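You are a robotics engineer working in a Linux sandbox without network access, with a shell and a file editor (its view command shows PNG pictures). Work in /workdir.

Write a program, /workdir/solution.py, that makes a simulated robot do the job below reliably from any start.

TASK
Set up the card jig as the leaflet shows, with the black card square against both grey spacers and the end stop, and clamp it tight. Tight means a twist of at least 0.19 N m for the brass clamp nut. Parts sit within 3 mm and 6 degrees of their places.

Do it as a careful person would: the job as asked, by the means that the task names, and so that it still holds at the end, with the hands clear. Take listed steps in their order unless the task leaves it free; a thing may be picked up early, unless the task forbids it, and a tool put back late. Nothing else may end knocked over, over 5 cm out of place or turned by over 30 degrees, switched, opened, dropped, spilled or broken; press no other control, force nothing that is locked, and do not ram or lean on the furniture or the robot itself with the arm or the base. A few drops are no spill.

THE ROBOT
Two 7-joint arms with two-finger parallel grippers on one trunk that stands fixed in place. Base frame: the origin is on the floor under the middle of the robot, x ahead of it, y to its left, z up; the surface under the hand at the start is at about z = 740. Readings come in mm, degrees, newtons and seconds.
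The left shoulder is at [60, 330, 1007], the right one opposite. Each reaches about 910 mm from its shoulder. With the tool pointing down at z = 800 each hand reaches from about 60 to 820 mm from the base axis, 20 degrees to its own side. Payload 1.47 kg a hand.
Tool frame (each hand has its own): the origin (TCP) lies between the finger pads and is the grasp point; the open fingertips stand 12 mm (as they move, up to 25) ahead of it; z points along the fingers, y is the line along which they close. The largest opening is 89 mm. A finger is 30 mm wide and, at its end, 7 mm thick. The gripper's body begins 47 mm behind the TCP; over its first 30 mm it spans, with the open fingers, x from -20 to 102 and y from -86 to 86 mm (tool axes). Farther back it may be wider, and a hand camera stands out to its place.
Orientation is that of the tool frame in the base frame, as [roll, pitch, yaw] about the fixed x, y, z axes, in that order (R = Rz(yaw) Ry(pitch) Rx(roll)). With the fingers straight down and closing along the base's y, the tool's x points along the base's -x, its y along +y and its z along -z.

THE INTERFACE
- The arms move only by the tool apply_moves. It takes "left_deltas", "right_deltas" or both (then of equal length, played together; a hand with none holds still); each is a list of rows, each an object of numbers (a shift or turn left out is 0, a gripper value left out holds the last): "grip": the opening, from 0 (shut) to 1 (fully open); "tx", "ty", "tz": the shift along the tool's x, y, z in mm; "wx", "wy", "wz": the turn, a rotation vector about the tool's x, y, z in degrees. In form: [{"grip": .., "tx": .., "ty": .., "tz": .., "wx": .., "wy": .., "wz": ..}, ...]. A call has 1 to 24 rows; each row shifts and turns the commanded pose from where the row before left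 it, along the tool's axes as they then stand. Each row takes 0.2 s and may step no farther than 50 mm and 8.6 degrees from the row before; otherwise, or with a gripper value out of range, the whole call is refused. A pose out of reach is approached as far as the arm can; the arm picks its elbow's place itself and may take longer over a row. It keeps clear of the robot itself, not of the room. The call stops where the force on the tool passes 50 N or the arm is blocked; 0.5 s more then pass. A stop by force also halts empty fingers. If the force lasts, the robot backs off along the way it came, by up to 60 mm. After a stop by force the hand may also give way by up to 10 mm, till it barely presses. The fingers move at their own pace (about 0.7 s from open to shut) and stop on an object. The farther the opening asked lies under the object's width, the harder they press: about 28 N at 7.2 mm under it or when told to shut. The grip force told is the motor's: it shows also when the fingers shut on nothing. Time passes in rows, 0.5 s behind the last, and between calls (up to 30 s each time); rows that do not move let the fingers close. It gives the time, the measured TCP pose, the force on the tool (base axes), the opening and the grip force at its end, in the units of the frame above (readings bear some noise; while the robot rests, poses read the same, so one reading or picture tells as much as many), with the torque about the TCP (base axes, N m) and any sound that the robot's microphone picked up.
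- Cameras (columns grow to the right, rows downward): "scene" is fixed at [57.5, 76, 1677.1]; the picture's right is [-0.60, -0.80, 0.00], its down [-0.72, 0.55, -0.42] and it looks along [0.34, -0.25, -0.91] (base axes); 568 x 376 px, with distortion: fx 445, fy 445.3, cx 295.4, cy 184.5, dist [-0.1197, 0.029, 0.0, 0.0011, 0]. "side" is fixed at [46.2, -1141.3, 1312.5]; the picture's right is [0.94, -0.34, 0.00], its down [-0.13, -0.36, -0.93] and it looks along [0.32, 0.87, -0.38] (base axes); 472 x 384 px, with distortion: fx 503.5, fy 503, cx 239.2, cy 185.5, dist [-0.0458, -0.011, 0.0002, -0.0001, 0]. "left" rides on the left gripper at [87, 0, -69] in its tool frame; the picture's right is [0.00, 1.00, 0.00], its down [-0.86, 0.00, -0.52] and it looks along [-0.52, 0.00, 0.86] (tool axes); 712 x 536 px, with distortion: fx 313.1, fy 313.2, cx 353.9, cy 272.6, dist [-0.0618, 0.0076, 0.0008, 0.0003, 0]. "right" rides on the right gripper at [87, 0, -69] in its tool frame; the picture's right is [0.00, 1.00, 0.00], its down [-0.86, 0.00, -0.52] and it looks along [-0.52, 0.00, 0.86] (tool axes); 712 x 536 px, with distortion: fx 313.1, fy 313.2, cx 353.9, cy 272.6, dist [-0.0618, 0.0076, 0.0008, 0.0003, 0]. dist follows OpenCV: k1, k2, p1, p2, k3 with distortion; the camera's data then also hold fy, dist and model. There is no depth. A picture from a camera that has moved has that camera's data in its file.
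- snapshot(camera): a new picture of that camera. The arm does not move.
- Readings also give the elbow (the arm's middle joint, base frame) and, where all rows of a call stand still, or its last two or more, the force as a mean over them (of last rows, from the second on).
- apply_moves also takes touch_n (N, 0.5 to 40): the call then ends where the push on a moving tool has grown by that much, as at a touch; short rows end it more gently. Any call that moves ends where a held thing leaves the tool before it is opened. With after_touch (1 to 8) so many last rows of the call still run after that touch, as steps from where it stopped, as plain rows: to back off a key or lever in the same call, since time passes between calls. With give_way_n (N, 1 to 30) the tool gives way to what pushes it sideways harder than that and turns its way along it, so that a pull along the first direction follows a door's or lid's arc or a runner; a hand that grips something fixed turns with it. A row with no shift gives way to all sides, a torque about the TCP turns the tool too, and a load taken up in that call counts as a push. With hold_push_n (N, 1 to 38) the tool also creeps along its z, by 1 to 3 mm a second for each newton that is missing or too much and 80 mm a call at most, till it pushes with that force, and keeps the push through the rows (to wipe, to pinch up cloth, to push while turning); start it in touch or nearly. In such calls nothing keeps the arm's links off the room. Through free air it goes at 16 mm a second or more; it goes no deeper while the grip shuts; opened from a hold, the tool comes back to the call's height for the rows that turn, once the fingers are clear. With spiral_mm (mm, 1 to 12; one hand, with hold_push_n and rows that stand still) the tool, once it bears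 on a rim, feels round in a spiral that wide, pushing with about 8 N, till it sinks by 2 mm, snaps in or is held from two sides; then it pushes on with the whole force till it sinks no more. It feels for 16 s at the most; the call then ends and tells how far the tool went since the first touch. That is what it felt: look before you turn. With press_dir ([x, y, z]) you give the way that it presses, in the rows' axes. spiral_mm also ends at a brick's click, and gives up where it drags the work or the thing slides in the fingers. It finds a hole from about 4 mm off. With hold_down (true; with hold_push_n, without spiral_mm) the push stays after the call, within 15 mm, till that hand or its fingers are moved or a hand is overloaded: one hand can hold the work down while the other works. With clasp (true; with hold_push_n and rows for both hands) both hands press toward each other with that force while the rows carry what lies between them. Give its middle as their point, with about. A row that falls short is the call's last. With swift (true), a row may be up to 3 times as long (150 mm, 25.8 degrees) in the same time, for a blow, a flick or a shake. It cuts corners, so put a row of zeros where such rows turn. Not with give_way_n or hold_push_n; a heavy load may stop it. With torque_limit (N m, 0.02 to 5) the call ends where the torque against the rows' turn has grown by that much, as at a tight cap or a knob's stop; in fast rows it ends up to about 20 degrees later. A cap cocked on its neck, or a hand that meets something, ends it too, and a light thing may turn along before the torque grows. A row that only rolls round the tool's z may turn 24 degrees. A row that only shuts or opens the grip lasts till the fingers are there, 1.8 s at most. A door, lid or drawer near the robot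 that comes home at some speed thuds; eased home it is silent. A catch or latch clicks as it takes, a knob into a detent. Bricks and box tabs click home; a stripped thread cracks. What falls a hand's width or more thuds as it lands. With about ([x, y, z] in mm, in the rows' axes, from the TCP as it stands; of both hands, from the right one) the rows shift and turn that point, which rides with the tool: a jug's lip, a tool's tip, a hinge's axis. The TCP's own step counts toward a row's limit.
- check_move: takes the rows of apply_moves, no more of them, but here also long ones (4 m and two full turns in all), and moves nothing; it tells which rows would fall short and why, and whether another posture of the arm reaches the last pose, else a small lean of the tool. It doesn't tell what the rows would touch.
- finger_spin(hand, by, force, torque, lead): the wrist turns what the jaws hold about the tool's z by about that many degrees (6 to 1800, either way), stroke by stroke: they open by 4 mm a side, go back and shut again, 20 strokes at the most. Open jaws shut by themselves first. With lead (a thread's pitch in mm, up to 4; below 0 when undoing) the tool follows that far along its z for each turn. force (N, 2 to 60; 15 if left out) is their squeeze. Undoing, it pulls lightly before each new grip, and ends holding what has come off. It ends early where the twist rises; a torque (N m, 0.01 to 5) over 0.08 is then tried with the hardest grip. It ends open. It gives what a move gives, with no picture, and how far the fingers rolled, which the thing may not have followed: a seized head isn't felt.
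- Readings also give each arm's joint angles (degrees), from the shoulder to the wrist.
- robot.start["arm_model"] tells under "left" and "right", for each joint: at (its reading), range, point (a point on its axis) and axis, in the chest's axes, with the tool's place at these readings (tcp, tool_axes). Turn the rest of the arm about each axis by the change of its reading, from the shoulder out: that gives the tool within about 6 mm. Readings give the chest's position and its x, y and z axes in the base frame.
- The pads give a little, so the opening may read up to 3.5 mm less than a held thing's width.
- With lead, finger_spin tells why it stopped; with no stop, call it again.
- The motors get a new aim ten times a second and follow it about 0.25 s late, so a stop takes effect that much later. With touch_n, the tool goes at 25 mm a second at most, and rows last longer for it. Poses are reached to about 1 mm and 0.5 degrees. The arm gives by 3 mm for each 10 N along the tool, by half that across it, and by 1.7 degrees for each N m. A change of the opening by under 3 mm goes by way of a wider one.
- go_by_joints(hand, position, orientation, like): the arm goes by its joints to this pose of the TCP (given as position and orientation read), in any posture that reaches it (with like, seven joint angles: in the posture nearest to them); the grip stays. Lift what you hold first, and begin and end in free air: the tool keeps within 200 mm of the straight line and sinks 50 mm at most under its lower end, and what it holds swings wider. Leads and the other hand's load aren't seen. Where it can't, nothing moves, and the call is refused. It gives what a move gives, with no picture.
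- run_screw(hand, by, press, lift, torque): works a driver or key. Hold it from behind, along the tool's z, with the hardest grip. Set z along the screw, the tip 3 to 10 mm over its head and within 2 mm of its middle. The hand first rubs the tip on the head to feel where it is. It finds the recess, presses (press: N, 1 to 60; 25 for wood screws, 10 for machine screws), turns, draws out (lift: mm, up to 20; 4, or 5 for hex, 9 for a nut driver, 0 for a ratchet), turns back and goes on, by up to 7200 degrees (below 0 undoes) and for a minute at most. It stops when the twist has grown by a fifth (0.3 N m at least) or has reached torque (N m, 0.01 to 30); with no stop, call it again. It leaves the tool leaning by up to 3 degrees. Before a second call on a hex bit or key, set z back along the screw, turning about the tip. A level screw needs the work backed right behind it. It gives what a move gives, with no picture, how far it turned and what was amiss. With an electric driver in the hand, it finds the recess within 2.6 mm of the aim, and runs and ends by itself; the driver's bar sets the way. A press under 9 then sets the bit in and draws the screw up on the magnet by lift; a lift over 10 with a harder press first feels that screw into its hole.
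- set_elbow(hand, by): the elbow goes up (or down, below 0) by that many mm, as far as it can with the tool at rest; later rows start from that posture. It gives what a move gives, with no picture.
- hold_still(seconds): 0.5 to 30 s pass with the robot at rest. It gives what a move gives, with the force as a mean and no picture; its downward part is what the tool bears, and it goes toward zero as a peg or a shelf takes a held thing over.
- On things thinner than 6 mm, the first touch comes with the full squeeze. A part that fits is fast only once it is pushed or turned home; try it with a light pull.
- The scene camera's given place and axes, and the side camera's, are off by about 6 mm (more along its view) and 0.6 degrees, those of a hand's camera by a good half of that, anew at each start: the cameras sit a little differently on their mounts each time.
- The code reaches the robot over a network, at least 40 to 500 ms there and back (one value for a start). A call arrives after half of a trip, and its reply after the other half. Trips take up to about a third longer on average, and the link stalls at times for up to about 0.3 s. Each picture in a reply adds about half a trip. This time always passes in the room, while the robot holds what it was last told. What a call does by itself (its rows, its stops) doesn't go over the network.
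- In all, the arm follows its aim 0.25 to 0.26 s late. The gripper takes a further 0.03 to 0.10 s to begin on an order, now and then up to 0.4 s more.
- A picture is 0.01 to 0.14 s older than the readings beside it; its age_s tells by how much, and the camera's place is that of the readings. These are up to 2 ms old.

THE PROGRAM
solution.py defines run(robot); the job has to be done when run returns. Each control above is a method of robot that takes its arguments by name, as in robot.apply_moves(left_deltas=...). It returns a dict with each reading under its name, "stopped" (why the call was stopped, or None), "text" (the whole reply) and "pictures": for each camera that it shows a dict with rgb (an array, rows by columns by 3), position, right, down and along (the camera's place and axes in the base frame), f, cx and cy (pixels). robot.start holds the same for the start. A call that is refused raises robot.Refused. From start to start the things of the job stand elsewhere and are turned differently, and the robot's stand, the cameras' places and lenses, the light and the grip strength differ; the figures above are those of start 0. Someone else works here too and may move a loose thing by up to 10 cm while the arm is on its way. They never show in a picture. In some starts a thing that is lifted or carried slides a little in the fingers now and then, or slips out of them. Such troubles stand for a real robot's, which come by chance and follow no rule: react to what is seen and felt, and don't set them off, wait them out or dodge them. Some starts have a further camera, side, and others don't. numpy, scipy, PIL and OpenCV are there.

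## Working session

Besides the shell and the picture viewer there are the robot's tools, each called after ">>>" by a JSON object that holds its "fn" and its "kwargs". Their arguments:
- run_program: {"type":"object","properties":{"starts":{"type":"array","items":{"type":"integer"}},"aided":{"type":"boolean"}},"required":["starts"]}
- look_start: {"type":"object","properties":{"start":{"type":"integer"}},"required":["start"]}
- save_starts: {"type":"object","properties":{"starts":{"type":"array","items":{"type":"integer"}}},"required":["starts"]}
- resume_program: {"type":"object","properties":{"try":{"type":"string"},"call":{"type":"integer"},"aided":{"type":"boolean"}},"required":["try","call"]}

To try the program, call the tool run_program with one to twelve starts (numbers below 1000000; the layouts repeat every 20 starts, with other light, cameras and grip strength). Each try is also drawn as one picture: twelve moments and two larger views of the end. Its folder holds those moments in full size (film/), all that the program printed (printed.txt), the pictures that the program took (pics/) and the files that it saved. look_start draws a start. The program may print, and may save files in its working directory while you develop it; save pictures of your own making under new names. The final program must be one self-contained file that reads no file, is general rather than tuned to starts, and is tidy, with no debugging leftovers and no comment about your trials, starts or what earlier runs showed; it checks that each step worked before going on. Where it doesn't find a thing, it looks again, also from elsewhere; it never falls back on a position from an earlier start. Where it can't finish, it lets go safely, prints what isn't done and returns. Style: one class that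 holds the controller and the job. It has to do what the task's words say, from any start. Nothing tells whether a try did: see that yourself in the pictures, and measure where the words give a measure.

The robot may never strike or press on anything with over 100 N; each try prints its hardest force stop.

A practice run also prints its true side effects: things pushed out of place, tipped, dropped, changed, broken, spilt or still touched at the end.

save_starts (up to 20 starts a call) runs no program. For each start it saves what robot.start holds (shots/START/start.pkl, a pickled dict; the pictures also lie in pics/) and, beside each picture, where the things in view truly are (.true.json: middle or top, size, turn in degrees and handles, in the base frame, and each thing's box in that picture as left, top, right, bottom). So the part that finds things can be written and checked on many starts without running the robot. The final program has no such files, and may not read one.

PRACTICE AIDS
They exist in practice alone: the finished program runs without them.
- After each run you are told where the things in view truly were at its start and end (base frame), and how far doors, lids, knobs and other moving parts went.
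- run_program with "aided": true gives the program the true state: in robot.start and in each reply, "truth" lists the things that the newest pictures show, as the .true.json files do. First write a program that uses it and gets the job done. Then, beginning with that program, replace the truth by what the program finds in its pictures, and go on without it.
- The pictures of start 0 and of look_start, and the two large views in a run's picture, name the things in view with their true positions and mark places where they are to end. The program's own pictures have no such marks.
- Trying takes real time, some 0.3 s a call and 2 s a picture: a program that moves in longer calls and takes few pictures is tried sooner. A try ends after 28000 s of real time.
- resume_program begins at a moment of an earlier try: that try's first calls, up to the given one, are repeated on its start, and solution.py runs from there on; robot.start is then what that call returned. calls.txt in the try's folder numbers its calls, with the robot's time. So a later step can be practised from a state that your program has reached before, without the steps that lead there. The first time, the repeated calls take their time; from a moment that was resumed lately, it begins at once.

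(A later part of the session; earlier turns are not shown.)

```bash
cd /workdir; ls -la . src dev; cat dev/build.sh; cat dev/o2 | tail -30
```

```text
.:
total 88
drwxr-xr-x  9 agent agent  4096 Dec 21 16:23 .
drwxr-xr-x 22 root  root   4096 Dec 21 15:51 ..
drwxr-xr-x  2 agent agent  4096 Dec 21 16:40 __pycache__
drwxr-xr-x  2 agent agent  4096 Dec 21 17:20 dev
drwxr-xr-x  2 agent agent  4096 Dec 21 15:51 pics
drwxr-xr-x 17 agent agent  4096 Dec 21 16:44 runs
drwxr-xr-x 22 agent agent  4096 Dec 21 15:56 shots
-rw-r--r--  1 agent agent 46884 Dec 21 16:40 solution.py
drwxr-xr-x  2 agent agent  4096 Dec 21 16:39 src
drwxr-xr-x  3 agent agent  4096 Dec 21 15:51 start0

dev:
total 14660
drwxr-xr-x 2 agent agent    4096 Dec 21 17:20 .
drwxr-xr-x 9 agent agent    4096 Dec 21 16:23 ..
-rw-r--r-- 1 agent agent 2508569 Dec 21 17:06 F.pkl
-rw-r--r-- 1 agent agent  321730 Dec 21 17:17 a.png
-rw-r--r-- 1 agent agent 2831113 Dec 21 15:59 b.png
-rw-r--r-- 1 agent agent    1935 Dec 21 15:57 base.py
-rwxr-xr-x 1 agent agent     143 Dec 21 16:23 build.sh
-rw-r--r-- 1 agent agent    1725 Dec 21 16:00 cam.py
-rw-r--r-- 1 agent agent    1942 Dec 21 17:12 common.py
-rw-r--r-- 1 agent agent     224 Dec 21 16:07 corr0.npy
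-rw-r--r-- 1 agent agent   21358 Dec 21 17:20 d_job_old.py
-rw-r--r-- 1 agent agent    2317 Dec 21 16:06 edge.py
-rw-r--r-- 1 agent agent    1100 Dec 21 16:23 hook_aid.py
-rw-r--r-- 1 agent agent    1698 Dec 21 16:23 hook_log.py
-rw-r--r-- 1 agent agent    1003 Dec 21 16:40 hook_survey.py
-rw-r--r-- 1 agent agent 2963722 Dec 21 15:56 m0.png
-rw-r--r-- 1 agent agent 2985524 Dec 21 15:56 m1.png
-rw-r--r-- 1 agent agent     603 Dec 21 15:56 mont.py
-rw-r--r-- 1 agent agent       0 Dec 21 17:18 o0
-rw-r--r-- 1 agent agent       0 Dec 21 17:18 o1
-rw-r--r-- 1 agent agent       0 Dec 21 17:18 o2
-rw-r--r-- 1 agent agent 1631265 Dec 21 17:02 rows0.pkl
-rw-r--r-- 1 agent agent 1591359 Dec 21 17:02 rows1.pkl
-rw-r--r-- 1 agent agent     756 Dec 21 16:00 t1.py
-rw-r--r-- 1 agent agent    1656 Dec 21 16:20 t10.py
-rw-r--r-- 1 agent agent     690 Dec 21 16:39 t11.py
-rw-r--r-- 1 agent agent     279 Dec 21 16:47 t12.py
-rw-r--r-- 1 agent agent    1230 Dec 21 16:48 t13.py
-rw-r--r-- 1 agent agent    1750 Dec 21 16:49 t14.py
-rw-r--r-- 1 agent agent    1855 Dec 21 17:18 t15.py
-rw-r--r-- 1 agent agent    1236 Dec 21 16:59 t16.py
-rw-r--r-- 1 agent agent    1176 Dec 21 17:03 t17.py
-rw-r--r-- 1 agent agent    2788 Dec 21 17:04 t18.py
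-rw-r--r-- 1 agent agent    2281 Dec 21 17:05 t19.py
-rw-r--r-- 1 agent agent     812 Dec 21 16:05 t2.py
-rw-r--r-- 1 agent agent    1121 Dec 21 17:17 t20.py
-rw-r--r-- 1 agent agent    1692 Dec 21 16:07 t3.py
-rw-r--r-- 1 agent agent    1775 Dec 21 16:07 t4.py
-rw-r--r-- 1 agent agent    2404 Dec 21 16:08 t5.py
-rw-r--r-- 1 agent agent    1755 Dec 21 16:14 t6.py
-rw-r--r-- 1 agent agent     889 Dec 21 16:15 t7.py
-rw-r--r-- 1 agent agent    1449 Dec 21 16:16 t8.py
-rw-r--r-- 1 agent agent     897 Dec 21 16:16 t9.py
-rw-r--r-- 1 agent agent     834 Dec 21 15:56 tab.py
-rw-r--r-- 1 agent agent     589 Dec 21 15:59 v.py

src:
total 84
drwxr-xr-x 2 agent agent  4096 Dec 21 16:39 .
drwxr-xr-x 9 agent agent  4096 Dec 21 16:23 ..
-rw-r--r-- 1 agent agent 16617 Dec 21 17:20 a_geometry.py
-rw-r--r-- 1 agent agent 11420 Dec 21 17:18 b_vision.py
-rw-r--r-- 1 agent agent 10233 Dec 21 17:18 c_detect.py
-rw-r--r-- 1 agent agent 30360 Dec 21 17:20 d_job.py
#!/bin/sh
cd /workdir; cat src/*.py > solution.py; for h in "$@"; do cat dev/hook_$h.py >> solution.py; done; python -m py_compile solution.py
```

```bash
cd /workdir; cat src/a_geometry.py
```

```text
"""Set up the card jig: riser, two spacers, end stop, card, toe clamp and brass nut.

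Lengths are in mm and angles in degrees. Poses are 4 x 4 matrices. Unless said otherwise they are
in the jig frame: the origin is the middle of the plate's top, x runs toward the end stop, y toward
the spacers and z up. Each arm measures that frame, and its camera's mount, for itself.
"""
from functools import cache
from itertools import product
from types import SimpleNamespace

import cv2
import numpy as np
from numpy.linalg import inv as inverse, norm
from scipy.optimize import least_squares, minimize
from scipy.spatial.transform import Rotation


# ---------------------------------------------------------------------------------- poses

def pose(at=(0, 0, 0), yaw=0.0, pitch=0.0, roll=0.0):
    matrix = np.eye(4)
    matrix[:3, :3] = Rotation.from_euler('xyz', [roll, pitch, yaw], degrees=True).as_matrix()
    matrix[:3, 3] = at
    return matrix


def nudge(step):
    """The pose that shifts by step[:3] and turns by the rotation vector step[3:]."""
    matrix = np.eye(4)
    matrix[:3, :3] = cv2.Rodrigues(np.radians(np.asarray(step[3:6], float)))[0]
    matrix[:3, 3] = step[:3]
    return matrix


def step_of(matrix):
    """The inverse of nudge."""
    return np.r_[matrix[:3, 3], Rotation.from_matrix(matrix[:3, :3]).as_rotvec(degrees=True)]


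def apply(matrix, points):
    return np.asarray(points, float) @ matrix[:3, :3].T + matrix[:3, 3]


def raised(matrix, height):
    return pose((0, 0, height)) @ matrix


def downward(at, yaw=0.0, lean=0.0):
    """A tool pose with the fingers down. At yaw 0 the camera is on the robot's side, and a
    positive lean lifts the camera."""
    return pose(at, yaw) @ pose(pitch=180 + lean)


def heading(tool):
    """The yaw of a tool pose, as downward takes it."""
    return np.degrees(np.arctan2(-tool[0, 1], tool[1, 1]))


def tilt(matrix):
    """The angle between a pose's z axis and the vertical."""
    return np.degrees(np.arccos(min(1.0, abs(matrix[2, 2]))))


def wrap(angle):
    return (angle + 180.0) % 360.0 - 180.0


def turned(matrix, turn):
    """The pose turned about its own origin, by a turn given in the outer frame."""
    return pose(matrix[:3, 3]) @ turn @ pose(-matrix[:3, 3]) @ matrix


def apart(one, other):
    """How far two poses differ, a degree counting as a millimetre."""
    return norm(step_of(inverse(one) @ other))


def between(start, goal, pace, turn=None):
    """Poses on the straight way to the goal, pace mm or 8 degrees apart at most. turn is the way
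    round about the vertical, if not the shortest."""
    if turn is None:
        turn = wrap(heading(goal) - heading(start))
    shift = goal[:3, 3] - start[:3, 3]
    swing = step_of(inverse(start) @ pose(yaw=-turn) @ goal) * (0, 0, 0, 1, 1, 1)
    count = int(max(norm(shift) / pace, (abs(turn) + norm(swing)) / 8.0)) + 1
    return [pose(share * shift) @ turned(start @ nudge(share * swing), pose(yaw=share * turn))
            for share in np.arange(1, count + 1) / count]


# ---------------------------------------------------------------------------------- shapes

def block(low, high, is_round=False):
    """A solid between two corners: a box, or an upright cylinder."""
    low, high = np.array(low, float), np.array(high, float)
    return pose((low + high) / 2), (high - low) / 2, is_round


def placed(matrix, solids):
    return [(matrix @ frame, half, is_round) for frame, half, is_round in solids]


def clearance(points, solids):
    """The distance from each point to the nearest solid; negative inside one."""
    least = np.full(len(points), np.inf)
    for frame, half, is_round in solids:
        local = (points - frame[:3, 3]) @ frame[:3, :3]
        out = np.abs(local) - half
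        if is_round:
            out = np.c_[np.hypot(local[:, 0], local[:, 1]) - half[0], out[:, 2]]
        least = np.minimum(least, norm(np.maximum(out, 0), axis=1) + np.minimum(out.max(1), 0))
    return least


def floor_under(points, solids):
    """The height of the highest of the level solids over or under each point."""
    height = np.full(len(points), -np.inf)
    for frame, half, _ in solids:
        over = (np.abs((points[:, :2] - frame[:2, 3]) @ frame[:2, :2]) < half[:2]).all(1)
        height[over] = np.maximum(height[over], frame[2, 3] + half[2])
    return height


def hidden(points, eye, solids):
    """Which points one of the solids, taken as a box, hides from the eye."""
    behind = np.zeros(len(points), bool)
    for frame, half, _ in solids:
        start = (eye - frame[:3, 3]) @ frame[:3, :3]
        way = (points - eye) @ frame[:3, :3] + 1e-9
        first, second = (-half - start) / way, (half - start) / way
        enter, leave = np.minimum(first, second).max(1), np.maximum(first, second).min(1)
        behind |= (enter < leave) & (enter < 1) & (leave > 0)
    return behind


def edge(start, end, one, other, graze=0.17, margin=1.5):
    """Samples of an edge, as rows of: point, direction, the normals of its two faces, and graze.
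    The edge shows where the sight line meets one of the faces at more than that sine; with no
    graze it shows only as part of the outline."""
    start, end = np.array(start, float), np.array(end, float)
    length = norm(end - start)
    if length < 2 * margin + 1:
        spots = [0.5]
    else:
        spots = np.linspace(margin, length - margin, max(2, int(length / 2.5))) / length
    return [np.r_[start + s * (end - start), (end - start) / length, one, other, graze] for s in spots]


def circle(radius, sides, x=0.0, y=0.0):
    angles = np.arange(sides) * 2 * np.pi / sides
    return np.c_[x + radius * np.cos(angles), y + radius * np.sin(angles)]


def rectangle(length, width):
    return np.array([(-1, -1), (1, -1), (1, 1), (-1, 1)]) * (length / 2, width / 2)


def prism(outline, bottom, top, graze=0.17, margin=1.5):
    """The edges of an upright prism over an anticlockwise outline."""
    outline = np.array(outline, float)
    sides = np.roll(outline, -1, axis=0) - outline
    normals = np.c_[sides[:, 1], -sides[:, 0], 0 * sides[:, 0]] / norm(sides, axis=1)[:, None]
    rows = []
    for i, (corner, side) in enumerate(zip(outline, sides)):
        for z, up in ((top, 1), (bottom, -1)):
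            rows += edge((*corner, z), (*(corner + side), z), (0, 0, up), normals[i], graze, margin)
        rows += edge((*corner, bottom), (*corner, top), normals[i - 1], normals[i], graze * (len(outline) < 12))
    return np.array(rows)


def bores(places, radius, bottom, top):
    """The edges at both ends of upright holes along the x axis."""
    rows = []
    for x, (z, up) in product(places, ((top, 1), (bottom, -1))):
        ring = circle(radius, 16, x)
        for start, end in zip(ring, np.roll(ring, -1, axis=0)):
            rows += edge((*start, z), (*end, z), (0, 0, up), (0, 0, up), 0.45)
    return np.array(rows).reshape(-1, 13)


def on_side(edges):
    """The edges of a prism, turned so that its outline stands in the x-z plane."""
    turn = pose(roll=90)[:3, :3]
    return np.c_[(edges[:, :12].reshape(-1, 3) @ turn.T).reshape(-1, 12), edges[:, 12]]


class Part(SimpleNamespace):
    __eq__, __hash__ = object.__eq__, object.__hash__


def make_part(name, size, colour, body, holes, bore, depths, rests, is_round=False, solids=None):
    """A loose part. Its frame is in its middle, with x along it and z along its holes. body holds
    its edges as they show in a picture. depths says how far below its top the fingertips may hold
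    it, the best first. rests lists the ways it can lie on a level surface, the right way up first,
    each as the height of its middle, its pitch and its roll."""
    half = np.array(size, float) / 2
    frame, extent, _ = solids[0] if solids else block(-half, half)
    underside = frame[2, 3] - extent[2]
    return Part(
        name=name, size=2 * half, colour=colour, holes=holes, depths=depths, underside=underside,
        rests=[pose((0, 0, z), 0, pitch, roll) for z, pitch, roll in rests], is_round=is_round,
        symmetric=solids is None, solids=solids or [block(-half, half, is_round)],
        edges=np.vstack([body, bores(holes, bore, underside, half[2])]))


RISER = make_part('riser block', (72, 48, 12), 'blue', prism(rectangle(71.8, 47.8), -5.4, 6),
                  holes=(-20, 20), bore=3.45, depths=(8, 6), rests=[(6, 0, 0), (24, 0, 90)])
SPACER = make_part('grey spacer', (29, 29, 16), 'grey', prism(circle(14.55, 36), -6.8, 8),
                   holes=(0,), bore=3.9, depths=(10, 7), rests=[(8, 0, 0), (14.5, 0, 90)], is_round=True)
STOP = make_part('end stop', (48, 18, 20), 'white', prism(rectangle(47.8, 17.8), -9.5, 10),
                 holes=(-14, 14), bore=3.45, depths=(10, 6.5), rests=[(10, 0, 0), (9, 0, 90), (24, 90, 0)])
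CARD = make_part('black card', (85.8, 54, 0.8), 'black', prism(rectangle(85.6, 53.9), -0.4, 0.4, 0, 4),
                 holes=(), bore=0, depths=(3.5,), rests=[(0.4, 0, 0)])
CLAMP = make_part('toe clamp', (68.6, 22, 21), 'yellow',
                  on_side(prism([(-34.3, 2.5), (26.3, 2.5), (26.3, -10.5), (34.3, -10.5), (34.3, 10.5),
                                 (-34.3, 10.5)], -10.9, 10.9)),
                  holes=(-3.4, 20.6), bore=3.45, depths=(10, 8, 6),
                  rests=[(5, -12, 0), (11, 0, 90), (11, 0, -90), (10.5, 0, 180)],
                  solids=[block((-34.3, -11, 2.5), (34.3, 11, 10.5)), block((26.3, -11, -10.5), (34.3, 11, 10.5))])
NUT = make_part('brass nut', (24, 24, 14), 'brass', prism(circle(12.1, 36), -1.3, 7),
                holes=(0,), bore=3.2, depths=(9, 7), rests=[(7, 0, 0), (12, 0, 90)], is_round=True)


# ---------------------------------------------------------------------------------- the jig

PLATE_SIZE = (135.0, 165.0)
BOARD_TOP, TABLE_TOP = -12.0, -20.0
PLATE_HEIGHT = 760.0        # about how high the plate's top is above the floor
PINS = ((17.5, 7.5, 8), (-22.5, 7.5, 8), (25.5, 49.3, 12), (-30.5, 49.3, 12), (49.7, 21.5, 14),
        (49.7, -6.5, 14), (-2.5, -42.5, 34), (-2.5, -66.5, 23))     # x, y, height
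PIN_SOLIDS = [block((x - 3, y - 3, 0), (x + 3, y + 3, height), True) for x, y, height in PINS]
BOARD = block((-107.5, -199, -60), (92.5, 191, BOARD_TOP))
SURFACES = [BOARD,
            block((-122, -210, -60), (600, 900, TABLE_TOP)),        # the table
            block((-107.5, 206, -60), (92.5, 646, BOARD_TOP)),      # the neighbouring board
            block((-67.5, -82.5, -60), (67.5, 82.5, 0)),            # the plate
            block((9, 128, -60), (73, 164, 0))]                     # the card's rest
CLAMP_RESTS = [block((39, -131, -60), (56, -121, 1)), block((39, -165, -60), (56, -155, 1))]
NEIGHBOURS = [block((20, 224, -60), (44, 248, 21), True),           # the other kit's two fittings,
              block((20, 284, -60), (44, 308, 33), True),
              block((-35, 343, -60), (65, 540, -4)),                # its stand,
              block((-33, 445, -60), (53, 531, 67), True),
              block((-92, 215, -60), (-58, 640, 11)),               # its row of parts
              block((215, 340, -60), (600, 900, 110))]              # and the engraver
FIXTURES = PIN_SOLIDS + SURFACES + CLAMP_RESTS + NEIGHBOURS
UNSEEN = block((-122, -210, -60), (600, 900, 10))                   # where loose parts may lie


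def make_step(part, at, yaw, pin_top, home=2.5):
    """A step of the leaflet. rise is how far above its seat the part meets the top of its pins,
    and home how far above its seat it may be let go."""
    return SimpleNamespace(part=part, seat=pose(at, yaw), rise=pin_top - at[2] - part.underside, home=home)


STEPS = [make_step(RISER, (-2.5, 7.5, 6), 0, 8),
         make_step(SPACER, (25.5, 49.3, 8), 0, 12),
         make_step(SPACER, (-30.5, 49.3, 8), 0, 12),
         make_step(STOP, (49.7, 7.5, 10), 90, 14),
         make_step(CARD, (-2.0, 8.0, 12.4), 0, 20),
         make_step(CLAMP, (-2.5, -45.9, 10.5), -90, 34),
         make_step(NUT, (-2.5, -42.5, 28), 0, 34, home=9)]


def card_gaps(card, seated):
    """The gaps from the card to each spacer and to the end stop."""
    gaps = []
    for part, matrix in seated:
        x, y, _ = np.abs(apply(inverse(card), matrix[:3, 3]))
        if part is SPACER:
            gaps.append(y - (CARD.size[1] + SPACER.size[1]) / 2)
        elif part is STOP:
            gaps.append(x - (CARD.size[0] + STOP.size[1]) / 2)
    return gaps


# ---------------------------------------------------------------------------------- the robot

SIDE = {'left': 1, 'right': -1}
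FULL_OPENING = 89.0
RIGHTING_TURN = 72.0        # turned this far, a part falls on to its next face by itself
CAMERA_MOUNT = pose((86.8, 0, -69.6), 90, 0, -31.15)


def fingertip(opening):
    """How far the fingertips stand ahead of the tool's origin; they swing forward as they shut."""
    return -30.0 + np.sqrt(55.0 ** 2 - (opening / 2 - 8.9) ** 2)


def hand_solids(opening):
    """The fingers and the gripper's body as the hand camera sees them, in the tool frame."""
    half, tip = opening / 2, fingertip(opening)
    solids = [block((-40, -90, -80), (22, 90, -43))]
    for inner, outer, end in ((half - 1, half + 10, tip + 1.5), (half - 1, half + 45, tip - 36)):
        solids += [block((-17, inner, -60), (17, outer, end)), block((-17, -outer, -60), (17, -inner, end))]
    return solids


@cache
def hand_points(narrow, wide):
    """Points on the fingers, as they move between two openings, and on the hand above them."""
    points = []
    for opening in (narrow, wide):
        half, tip = opening / 2, fingertip(opening)
        points += product(np.linspace(-15, 15, 7), (half + 1, half + 4.5, half + 8.3), tip - np.array([0, 7, 14, 25]))
        points += product((-15, 0, 15), (half + 15,), (tip - 40,))
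        points += product((-20, 20), (half + 42,), (-47, -77))
    points += product((50, 104), (0, 25), (-47, -95))
    points += [(x, y, z) for x, y in circle(48, 8) for z in (-100, -170, -250)]
    points = np.array(points, float)
    return np.vstack([points, points * (1, -1, 1)])



def nearest_rest(part, matrix):
    """Which of the part's ways to lie comes nearest to the pose."""
    return max(part.rests, key=lambda rest: rest[2, :3] @ matrix[2, :3])


def holds(part, matrix, righting):
    """The ways to hold a part as it lies. Each is its pose in the tool frame, its width between the
    pads, and what speaks against that hold. For righting, the fingers close along the axis that the
    part has to turn about, and lean far enough to either side to allow that turn."""
    body, half, _ = part.solids[0]
    stand = np.eye(4)
    stand[:3, :3] = np.round(nearest_rest(part, matrix)[:3, :3])
    length, width, height = 2 * np.abs(stand[:3, :3]) @ half
    if stand[2, 2] > 0:
        depths = part.depths
        turns = range(0, 360, 15 if part.is_round else 90 if part in (RISER, STOP) else 180)
    else:
        depths = min(height / 2 + 5, height - 3, 19) - np.array([0, 2.5])
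        turns = range(0, 360, 90) if not righting else (90, 270) if stand[0, 0] else (0, 180)
    leans = (-10, -16, RIGHTING_TURN - 10, RIGHTING_TURN - 16) if righting else (0, -8, 8, -16, 16)
    for turn, (rank, depth), lean in product(turns, enumerate(depths), leans):
        across = width if turn % 180 == 0 else length
        asides = (0, -9, 9) if length - across > 20 and part is not CARD else (0,)
        for aside in asides:
            tool = pose(yaw=turn) @ downward((aside, 0, 0), 0, lean) @ pose((0, 0, depth - height / 2 - fingertip(across)))
            cost = 4 * rank + (0.1 if righting else 0.7) * abs(lean) + 0.5 * abs(aside) + 3 * (across > width)
            yield inverse(tool) @ stand @ inverse(body), float(across), cost


def squeezed(part, held):
    """A part's pose in the tool frame, once the pads have centred it and turned it flat between them."""
    if not part.is_round or abs(held[1, 2]) > 0.7:
        axis = held[:3, np.abs(held[1, :3]).argmax()]
        swing = np.cross(axis * np.sign(axis[1]), (0, 1, 0))
    else:
        swing = np.cross(held[:3, 2], held[:3, 2] * (1, 0, 1))
    held = turned(held, nudge(np.r_[0, 0, 0, np.degrees(swing)]))
    return pose((0, -(held @ part.solids[0][0])[1, 3], 0)) @ held


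def tippings(part, lie):
    """The poses, just over a surface, from which a part that lay on its side falls the right way."""
    turn = step_of(lie) * (0, 0, 0, 1, 1, 1)
    for sense in (-1, 1) if part.symmetric and part is not NUT or lie[2, 2] < -0.5 else (-1,):
        tipped = nudge(turn * (1 + sense * RIGHTING_TURN / norm(turn)))
        yield raised(tipped, max(21.0, 4 - apply(tipped, part.edges[:, :3])[:, 2].min()))
```

```bash
cd /workdir; cat src/b_vision.py src/c_detect.py
```

```text
# ---------------------------------------------------------------------------------- pictures

FAINT_EDGE = 0.35


def make_view(picture, camera, blind=()):
    """A picture with its camera's pose. blind lists the solids that stand in the camera's way."""
    image = cv2.GaussianBlur(picture['rgb'].astype(np.float32), (0, 0), 0.6)
    return SimpleNamespace(
        image=image, camera=camera, blind=list(blind), dist=np.array(picture['dist'], float),
        focal=np.array([picture['f'], picture['fy']]), centre=np.array([picture['cx'], picture['cy']]))


def reframed(view, matrix):
    """The same view in another frame, into which the matrix leads."""
    return SimpleNamespace(**{**vars(view), 'camera': matrix @ view.camera, 'blind': placed(matrix, view.blind)})


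def behind(view, solids):
    """The same view with more solids in the camera's way."""
    return SimpleNamespace(**{**vars(view), 'blind': view.blind + list(solids)})


def project(view, points):
    local = (points - view.camera[:3, 3]) @ view.camera[:3, :3]
    x, y = np.moveaxis(local[..., :2] / np.maximum(local[..., 2:], 1e-3), -1, 0)
    k1, k2, p1, p2, k3 = view.dist
    r2 = np.minimum(x * x + y * y, 3.0)
    radial = 1 + r2 * (k1 + r2 * (k2 + r2 * k3))
    bent = np.stack([x * radial + 2 * p1 * x * y + p2 * (r2 + 2 * x * x),
                     y * radial + 2 * p2 * x * y + p1 * (r2 + 2 * y * y)], -1)
    return bent * view.focal + view.centre


def sample(view, pixels):
    pixels = np.clip(pixels, -10, 5000).astype(np.float32)
    return cv2.remap(view.image, pixels[..., 0], pixels[..., 1], cv2.INTER_CUBIC, borderMode=cv2.BORDER_REPLICATE)


def colours_at(view, points):
    return sample(view, project(view, points)[None])[0]


def in_sight(view, points):
    flat = points.reshape(-1, 3)
    pixels = project(view, flat)
    inside = ((pixels > 4) & (pixels < np.array(view.image.shape[1::-1]) - 5)).all(1)
    return (inside & ~hidden(flat, view.camera[:3, 3], view.blind)).reshape(points.shape[:-1])


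def find_edges(view, points, directions, reach):
    """Search the picture across model edges, up to reach pixels to each side. Gives the pixels of
    the edges found, their normals and their contrast, which is 1 or more for a clear edge."""
    pixels = project(view, points)
    along = project(view, points + 0.1 * directions) - pixels
    along /= norm(along, axis=1, keepdims=True) + 1e-9
    normals = along[:, ::-1] * (-1, 1)
    offsets = np.arange(-reach - 1, reach + 1.01, 0.5)
    lines = pixels[:, None] + offsets[:, None] * normals[:, None]
    profile = sum(sample(view, lines + shift * along[:, None]) for shift in (-1, 0, 1)) / 3
    change = profile[:, 2:] - profile[:, :-2]
    contrast = norm(2 * change - change.mean(-1, keepdims=True), axis=-1)
    before, middle, after = contrast[:, :-2], contrast[:, 1:-1], contrast[:, 2:]
    peaks = np.sqrt(middle) * ((middle > before) & (middle >= after)) * np.exp(-0.5 * (offsets[2:-2] / reach) ** 2)
    best = np.arange(len(pixels)), peaks.argmax(1)
    curve = np.minimum(before[best] - 2 * middle[best] + after[best], -1e-6)
    offset = offsets[2:-2][best[1]] + 0.25 * np.clip((before[best] - after[best]) / curve, -1, 1)
    clear = 7 + 0.08 * profile[:, 2:-2][best].mean(-1)
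    return pixels + offset[:, None] * normals, normals, middle[best] * (peaks[best] > 0) / clear


def showing(part, matrix, view):
    """The rows of the part's edges that the view shows."""
    edges = part.edges
    eye = apply(inverse(matrix), view.camera[:3, 3])
    sight = eye - edges[:, :3]
    one, other = ((sight * edges[:, i:i + 3]).sum(1) / norm(sight, axis=1) for i in (6, 9))
    edges = edges[np.where(edges[:, 12] > 0, np.maximum(one, other) > edges[:, 12], one * other < 0)]
    if not part.symmetric:
        edges = edges[~hidden(edges[:, :3], eye, [(frame, half - 0.3, False) for frame, half, _ in part.solids])]
    return edges[in_sight(view, apply(matrix, edges[:, :3]))]


def evidence(part, matrix, view):
    """For each edge sample that the view should show: how well the picture bears it out, from 0
    to 1, and the direction in which it faces in the picture."""
    edges = showing(part, matrix, view)
    if not len(edges):
        return np.zeros(0), np.zeros(0)
    points = apply(matrix, edges[:, :3])
    pixels, normals, contrast = find_edges(view, points, edges[:, 3:6] @ matrix[:3, :3].T, 1.5)
    near = np.abs(((project(view, points) - pixels) * normals).sum(1)) < 0.9
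    outward = normals * np.sign(((pixels - project(view, matrix[:3, 3])) * normals).sum(1))[:, None]
    return near * np.minimum(contrast, 1) ** 2, np.arctan2(outward[:, 1], outward[:, 0])


def fit_part(part, guess, views, spread, reaches=(6, 4, 2.5, 1.5), axes=None):
    """Fit the part's edges to the views. spread says how far the pose may be expected to lie from
    the guess, as shifts along and turns about the given axes (those of the views' frame if none).
    Gives the pose and its support: the share of the part's edges that the pictures bear out."""
    pivot = pose(guess[:3, 3])
    if axes is not None:
        pivot[:3, :3] = axes[:3, :3]
    rest = inverse(pivot) @ guess
    step, prior = np.zeros(6), 1 / np.array(spread, float) ** 2
    for reach in reaches:
        matrix = pivot @ nudge(step) @ rest
        matches = []
        for view in views:
            edges = showing(part, matrix, view)
            if len(edges):
                pixels, normals, contrast = find_edges(
                    view, apply(matrix, edges[:, :3]), edges[:, 3:6] @ matrix[:3, :3].T, reach)
                good = contrast > FAINT_EDGE
                matches.append((view, edges[good, :3], pixels[good], normals[good]))
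        if sum(len(match[1]) for match in matches) < 15:
            return guess, 0.0

        def misses(trial):
            moved = pivot @ nudge(trial) @ rest
            return np.concatenate([((project(view, apply(moved, points)) - pixels) * normals).sum(1)
                                   for view, points, pixels, normals in matches])

        for _ in range(4):
            miss = misses(step)
            slope = np.stack([(misses(step + 0.01 * unit) - miss) / 0.01 for unit in np.eye(6)], 1)
            weight = 1 / (1 + (miss / max(0.4, reach / 4)) ** 2)
            step -= np.linalg.solve((slope.T * weight) @ slope + np.diag(prior),
                                    (slope.T * weight) @ miss + prior * step)
    matrix = pivot @ nudge(step) @ rest
    borne_out = np.concatenate([evidence(part, matrix, view)[0] for view in views])
    return matrix, borne_out.sum() / max(len(borne_out), 20)


def nearest_rest(part, matrix):
    """Which of the part's ways to lie comes nearest to the pose."""
    return max(part.rests, key=lambda rest: rest[2, :3] @ matrix[2, :3])


def fit_resting(part, guess, views, floors):
    """Fit a loose part: as lying squarely on one of the floors, unless the views show that it leans."""
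    free, support = fit_part(part, guess, views, (4, 4, 3, 3, 3, 4))
    rest = nearest_rest(part, free)
    yaw = step_of(free @ inverse(rest))[5]
    level = pose((*free[:2, 3], floor_under(free[None, :3, 3], floors)[0]), yaw) @ rest
    level, level_support = fit_part(part, level, views, (4, 4, 0.2, 0.05, 0.05, 4))
    return (level, level_support) if level_support > support - 0.07 else (free, support)


def plate_outline(eye):
    """Points and directions along those sides of the plate whose top edge stands against the board."""
    corners = np.c_[rectangle(*PLATE_SIZE), np.full(4, -0.2)]
    rows = []
    for start, end in zip(corners, np.roll(corners, -1, axis=0)):
        if np.cross(end - start, eye - start)[2] > -1000:
            rows += edge(start, end, (0, 0, 1), (0, 0, 1), margin=6)[::2]
    return np.array(rows)[:, :3], np.array(rows)[:, 3:6]


def woodiness(view, jig):
    """The view with an image that is zero on the grey plate, however it is lit, and high on wood."""
    spots = apply(jig, [(x, y, 0) for x in range(-55, 56, 5) for y in range(-70, 71, 5)])
    colours = colours_at(view, spots[in_sight(view, spots)])
    ratio = np.median(colours[:, 0] / np.maximum(colours[:, 2], 1))
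    warm = view.image[..., 0] - ratio * view.image[..., 2]
    return SimpleNamespace(**{**vars(view), 'image': np.dstack([warm + 100] * 3)})


def calibrate(views, jig):
    """Fit the hand camera's place on its mount and the plate's pose to views of the plate from
    several sides. Gives the correction to the mount, the plate's pose and the share of the plate's
    edges that the pictures bear out."""
    views = [woodiness(view, jig) for view in views]
    cameras = [view.camera for view in views]
    spread = np.array([4, 4, 6, 0.5, 0.5, 0.5, 30, 30, 2, 10, 0.5])
    values = np.zeros(11)       # the mount's shift and turn, the plate's shift and yaw, the edges' bias

    def arrange(trial):
        for view, camera in zip(views, cameras):
            view.camera = camera @ nudge(trial[:6])
        return jig @ pose(trial[6:9], trial[9])

    for reach in (16, 10, 6, 3, 2):
        plate, matches, count = arrange(values), [], 0
        for view in views:
            points, directions = plate_outline(apply(inverse(plate), view.camera[:3, 3]))
            seen = in_sight(view, apply(plate, points))
            pixels, normals, contrast = find_edges(view, apply(plate, points), directions @ plate[:3, :3].T, reach)
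            good = seen & (contrast > FAINT_EDGE)
            matches.append((view, points[good], pixels[good], normals[good]))
            count += seen.sum()

        def misses(trial):
            moved = arrange(trial)
            return np.concatenate([((project(view, apply(moved, points)) - pixels) * normals).sum(1) + trial[10]
                                   for view, points, pixels, normals in matches] + [trial / spread])

        values = least_squares(misses, values, loss='cauchy', f_scale=max(0.4, reach / 5)).x
    return nudge(values[:6]), arrange(values), np.sum(np.abs(misses(values)[:-11]) < 1) / max(count, 1)


def leaflet_frame(foot, lean, yaw):
    """The leaflet's frame: x points out of its back, z up along it."""
    return pose((foot, 0, TABLE_TOP), yaw) @ pose(pitch=lean)


def find_leaflet(views):
    """Find the leaflet's plane as the one on which the other views show the same print as the
    first. Gives its frame and how well they agree."""
    grid = np.array([[(0, y, z) for y in range(-150, 151, 2)] for z in range(12, 100, 2)], float)

    def agreement(values):
        points = apply(leaflet_frame(*values), grid)
        seen = [in_sight(view, points) for view in views]
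        prints = [cv2.GaussianBlur(sample(view, project(view, points)).mean(-1), (0, 0), 1) for view in views]
        shared = [(seen[0] & other_seen, other) for other_seen, other in zip(seen[1:], prints[1:])]
        likeness = [np.corrcoef(prints[0][both], other[both])[0, 1] for both, other in shared if both.sum() > 600]
        return np.nan_to_num(np.mean(likeness)) if likeness else 0.0

    start = max(((foot, 30.0, 0.0) for foot in range(110, 260, 4)), key=agreement)
    simplex = np.vstack([start, start + np.diag([4.0, 3.0, 2.0])])
    best = minimize(lambda values: (values - start) ** 2 @ (0, 0.001, 0.004) - agreement(values), start,
                    method='Nelder-Mead', options={'initial_simplex': simplex, 'xatol': 0.2, 'fatol': 1e-3})
    return leaflet_frame(*best.x), -best.fun

# ---------------------------------------------------------------------------------- finding things

def fixed_view(picture):
    """A view in the base frame, from the camera's place as the robot gives it."""
    camera = pose(picture['position'])
    camera[:3, :3] = np.array([picture['right'], picture['down'], picture['along']]).T
    return make_view(picture, camera)


def ground_grid(low, high, z, pitch):
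    """Points on a level plane; rows go along y and columns along x."""
    x, y = np.meshgrid(np.arange(low[0], high[0], pitch), np.arange(low[1], high[1], pitch))
    return np.dstack([x, y, np.full_like(x, z)])


def spot_plate(view):
    """Look for the grey plate on the wooden board. Gives a score up to 1 and the plate's pose."""
    grid = ground_grid((150, -550), (900, 450), PLATE_HEIGHT, 3.0)
    image = sample(view, project(view, grid))
    warmth = ((image[..., 0] - image[..., 2]) / (image.sum(-1) + 60)).astype(np.float32)
    seen = in_sight(view, grid).astype(np.float32)
    patch = ground_grid((-126, -126), (127, 127), 0, 3.0)
    best = 0.0, np.eye(4)
    for yaw in range(-40, 41, 4):
        out = (np.abs(apply(pose(yaw=-yaw), patch)[..., :2]) - np.array(PLATE_SIZE) / 2).max(-1)
        inner, rim = (out < -2).astype(np.float32), ((out > 2) & (out < 14)).astype(np.float32)
        means, spread, share = [], 0.0, 1.0
        for mask in (inner, rim):
            count = np.maximum(cv2.filter2D(seen, -1, mask, borderType=cv2.BORDER_CONSTANT), 1)
            mean, square = (cv2.filter2D(seen * warmth ** power, -1, mask, borderType=cv2.BORDER_CONSTANT) / count
                            for power in (1, 2))
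            means.append(mean)
            spread = spread + np.maximum(square - mean ** 2, 0)
            share = np.minimum(share, count / mask.sum())
        step = np.maximum(means[1] - means[0], 0)
        score = step ** 2 / (step ** 2 + 2 * spread + 0.002) * (share > 0.85)
        top = np.unravel_index(score.argmax(), score.shape)
        if score[top] > best[0]:
            best = score[top], pose(grid[top], yaw)
    return best


def find_white(view):
    """The colour that white takes in this camera, judged by the wood round the plate."""
    points = ground_grid((-100, -190), (85, 185), BOARD_TOP, 4.0).reshape(-1, 3)
    points = points[(floor_under(points, SURFACES) == BOARD_TOP) & in_sight(view, points)]
    return np.median(colours_at(view, points), axis=0) / (0.94, 0.84, 0.68)


def has_colour(colours, name):
    """Which of the colours, given as shares of white, go by this name. Brass and the
    glossy card may shine white."""
    red, green, blue = np.moveaxis(colours, -1, 0)
    light = colours.mean(-1)
    warm, greenish = (red - blue) / (light + 0.15), (green - (red + blue) / 2) / (light + 0.15)
    plain = (np.abs(warm + 0.02) < 0.15) & (np.abs(greenish) < 0.1)
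    return {'blue': warm < -0.5,
            'yellow': (warm > 0.5) & (greenish > 0.2),
            'brass': ((warm > 0.05) & (greenish > -0.02) & (light > 0.15)) | (light > 0.95),
            'black': (colours.max(-1) < 0.3) | plain,
            'white': plain & (light > 0.6),
            'grey': plain & (light > 0.3)}[name]


MAP_LEVEL, MAP_PITCH = -4.0, 1.5


def make_map(view, white, reach):
    """The view as seen from straight above, within reach of the point that it looks at. It holds
    the colours, the places near dark spots, and the edges' directions as doubled angles."""
    eye = view.camera[:3, 3]
    sight = view.camera[:3, :3] @ (0, -0.15, 1)
    middle = (eye + sight * (MAP_LEVEL - eye[2]) / sight[2])[:2]
    grid = ground_grid(middle - reach, middle + reach, MAP_LEVEL, MAP_PITCH)
    seen = in_sight(view, grid)
    colours = (sample(view, project(view, grid)) / white).astype(np.float32)
    light = colours.max(-1)
    dark = (light < 0.65 * cv2.morphologyEx(light, cv2.MORPH_CLOSE, np.ones((9, 9)))) | (light < 0.2) | ~seen
    tones = np.sqrt(np.maximum(colours, 0) + 0.02)
    tones = 2 * tones - tones.mean(-1, keepdims=True)
    doubled = -((cv2.Sobel(tones, -1, 1, 0) + 1j * cv2.Sobel(tones, -1, 0, 1)) ** 2).sum(-1)
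    doubled = doubled / (np.abs(doubled) + 0.1) * seen
    field = cv2.GaussianBlur(doubled.real, (0, 0), 1) + 1j * cv2.GaussianBlur(doubled.imag, (0, 0), 1)
    return SimpleNamespace(eye=eye, white=white, grid=grid, seen=seen, colours=colours, field=field,
                           dark=cv2.dilate(dark.astype(np.uint8), np.ones((3, 3))) > 0)


def map_cells(chart, places, points):
    """The map's rows and columns in which the points show, once shifted to each of the places."""
    x, y, z = ((places[:, i, None] - chart.eye[i]).astype(np.float32) + points[:, i].astype(np.float32)
               for i in range(3))
    scale = np.float32((MAP_LEVEL - chart.eye[2]) / MAP_PITCH) / z
    corner = ((chart.eye - chart.grid[0, 0]) / MAP_PITCH + 0.5).astype(np.float32)
    return (np.clip(y * scale + corner[1], 0, chart.seen.shape[0] - 1).astype(int),
            np.clip(x * scale + corner[0], 0, chart.seen.shape[1] - 1).astype(int))


def edge_match(chart, part, matrix, places):
    """How well the map follows the part's edges and holes, with its pose shifted to each place."""
    scores = np.zeros(len(places))
    holes = np.array([(x, 0, part.size[2] / 2) for x in part.holes if matrix[2, 2] > 0.8]).reshape(-1, 3)
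    likely = chart.dark[map_cells(chart, places, apply(matrix, holes))].all(1)
    places, edges = places[likely], part.edges[::3]
    points = apply(matrix, edges[:, :3])
    along, one, other = (edges[:, i:i + 3] @ matrix[:3, :3].T for i in (3, 6, 9))
    sight = chart.eye - places
    one, other = (sight @ normal.T > (points * normal).sum(1) for normal in (one, other))
    shown = (one != other) | (one & (edges[:, 12] > 0))
    slant = (sight[:, :2] @ (1, 1j) / sight[:, 2]).astype(np.complex64)
    along = (along[:, :2] @ (1, 1j)).astype(np.complex64) - slant[:, None] * along[:, 2].astype(np.float32)
    length = np.abs(along) + 1e-6
    agreement = (chart.field[map_cells(chart, places, points)] * along.conj() ** 2).real / length
    scores[likely] = (agreement * shown).sum(1) / (length * shown).sum(1)
    return scores


def likeness(part, matrix, view, white):
    """How much the view looks like the part at this pose, from 0 to 1. Its edges, its colour, its
    holes and each of its sides all have to be there; the sides the more so where no hole shows."""
    if in_sight(view, apply(matrix, part.edges[:, :3])).mean() < 0.75:
        return 0.0
    borne_out, facing = evidence(part, matrix, view)
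    frame, half, _ = part.solids[0]
    body = apply(matrix @ frame, np.array(list(product((-0.6, -0.3, 0.3, 0.6), repeat=3))) * half)
    marks = [borne_out.mean(), has_colour(colours_at(view, body) / white, part.colour).mean() + 0.4]
    holes = part.holes if matrix[2, 2] > 0.8 else ()
    for x in holes:
        spots = apply(matrix, np.c_[np.vstack([(x, 0), circle(6.5, 8, x)]), np.full(9, part.size[2] / 2)])
        light = colours_at(view, spots).mean(-1)
        marks.append(1.4 - light[0] / max(np.median(light[1:]), 1))
    for angle in np.arange(8) * np.pi / 4:
        side = borne_out[np.cos(facing - angle) > 0.6]
        marks.append((side.mean() if len(side) > 2 else 0.3) + (0.5 if holes else 0.2))
    return min(marks)


def spot(part, rests, chart, view, floors, taken):
    """Find the parts of this kind that lie on the floors in one of the given ways, but not inside
    the taken solids. Gives their poses."""
    coloured = cv2.blur((has_colour(chart.colours, part.colour) & chart.seen).astype(np.float32),
                        (int(part.size[1] / MAP_PITCH) | 1,) * 2)
    busy = cv2.blur(np.abs(chart.field), (int(1.2 * part.size[0] / MAP_PITCH) | 1,) * 2)
    places = chart.grid[::2, ::2][((coloured > 0.35) & (busy > 0.08))[::2, ::2]]
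    places[:, 2] = floor_under(places, floors)
    places = places[np.isfinite(places[:, 2])]
    rise = places[:, 2:] + part.size[2] / 2 - MAP_LEVEL
    places[:, :2] += (chart.eye[:2] - places[:, :2]) * rise / (chart.eye[2] - MAP_LEVEL)
    places = places[clearance(places + (0, 0, part.size[2] / 2), taken) > 0]
    fits = []
    for rest in rests if len(places) else ():
        spin = 1 if part.is_round and tilt(rest) < 1 else 180 if part.symmetric and tilt(rest) % 90 < 1 else 360
        yaws = range(0, spin, 10)
        scores = np.array([edge_match(chart, part, pose(yaw=yaw) @ rest, places) for yaw in yaws])
        best = scores.max(0)
        for _ in range(5):
            top = best.argmax()
            if best[top] < 0.22:
                break
            guess = pose(places[top], yaws[scores[:, top].argmax()]) @ rest
            square, _ = fit_part(part, guess, [view], (4, 4, 2, 0.3, 0.3, 6))
            fits.append((likeness(part, square, view, chart.white) + 0.03, square))
            for _ in range(2):
                guess, _ = fit_part(part, guess, [view], (4, 4, 3, 6, 6, 6))
            fits.append((likeness(part, guess, view, chart.white), guess))
            best[norm(places - places[top], axis=1) < 8] = 0
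    found = []
    for mark, matrix in sorted(fits, key=lambda fit: -fit[0]):
        if mark > 0.7 and clearance(matrix[None, :3, 3], taken)[0] > 0 and all(
                norm(matrix[:2, 3] - other[:2, 3]) > part.size[1] * 0.8 for other in found):
            found.append(matrix)
    return found


def survey(parts, sought, view, white, reach, floors, taken):
    """Find loose parts of these kinds in a view, as (part, pose). Pale parts that lean or lie on
    their side take long to find: of those, only the kind that is sought is looked for in that way."""
    chart = make_map(view, white, reach)
    found = []
    for part in sorted(parts, key=lambda part: -part.size[0]):
        rests = part.rests[:1]
        if part in (sought, RISER, CLAMP):
            leans = [(0, 22)] if part.is_round else [(0, 15), (15, 0)]
            rests = part.rests + [pose((0, 0, 4), 0, *lean) @ part.rests[0] for lean in leans]
        others = [solid for other, matrix in found for solid in placed(matrix, other.solids)]
        found += [(part, matrix) for matrix in spot(part, rests, chart, behind(view, others), floors, taken + others)]
    return found
```

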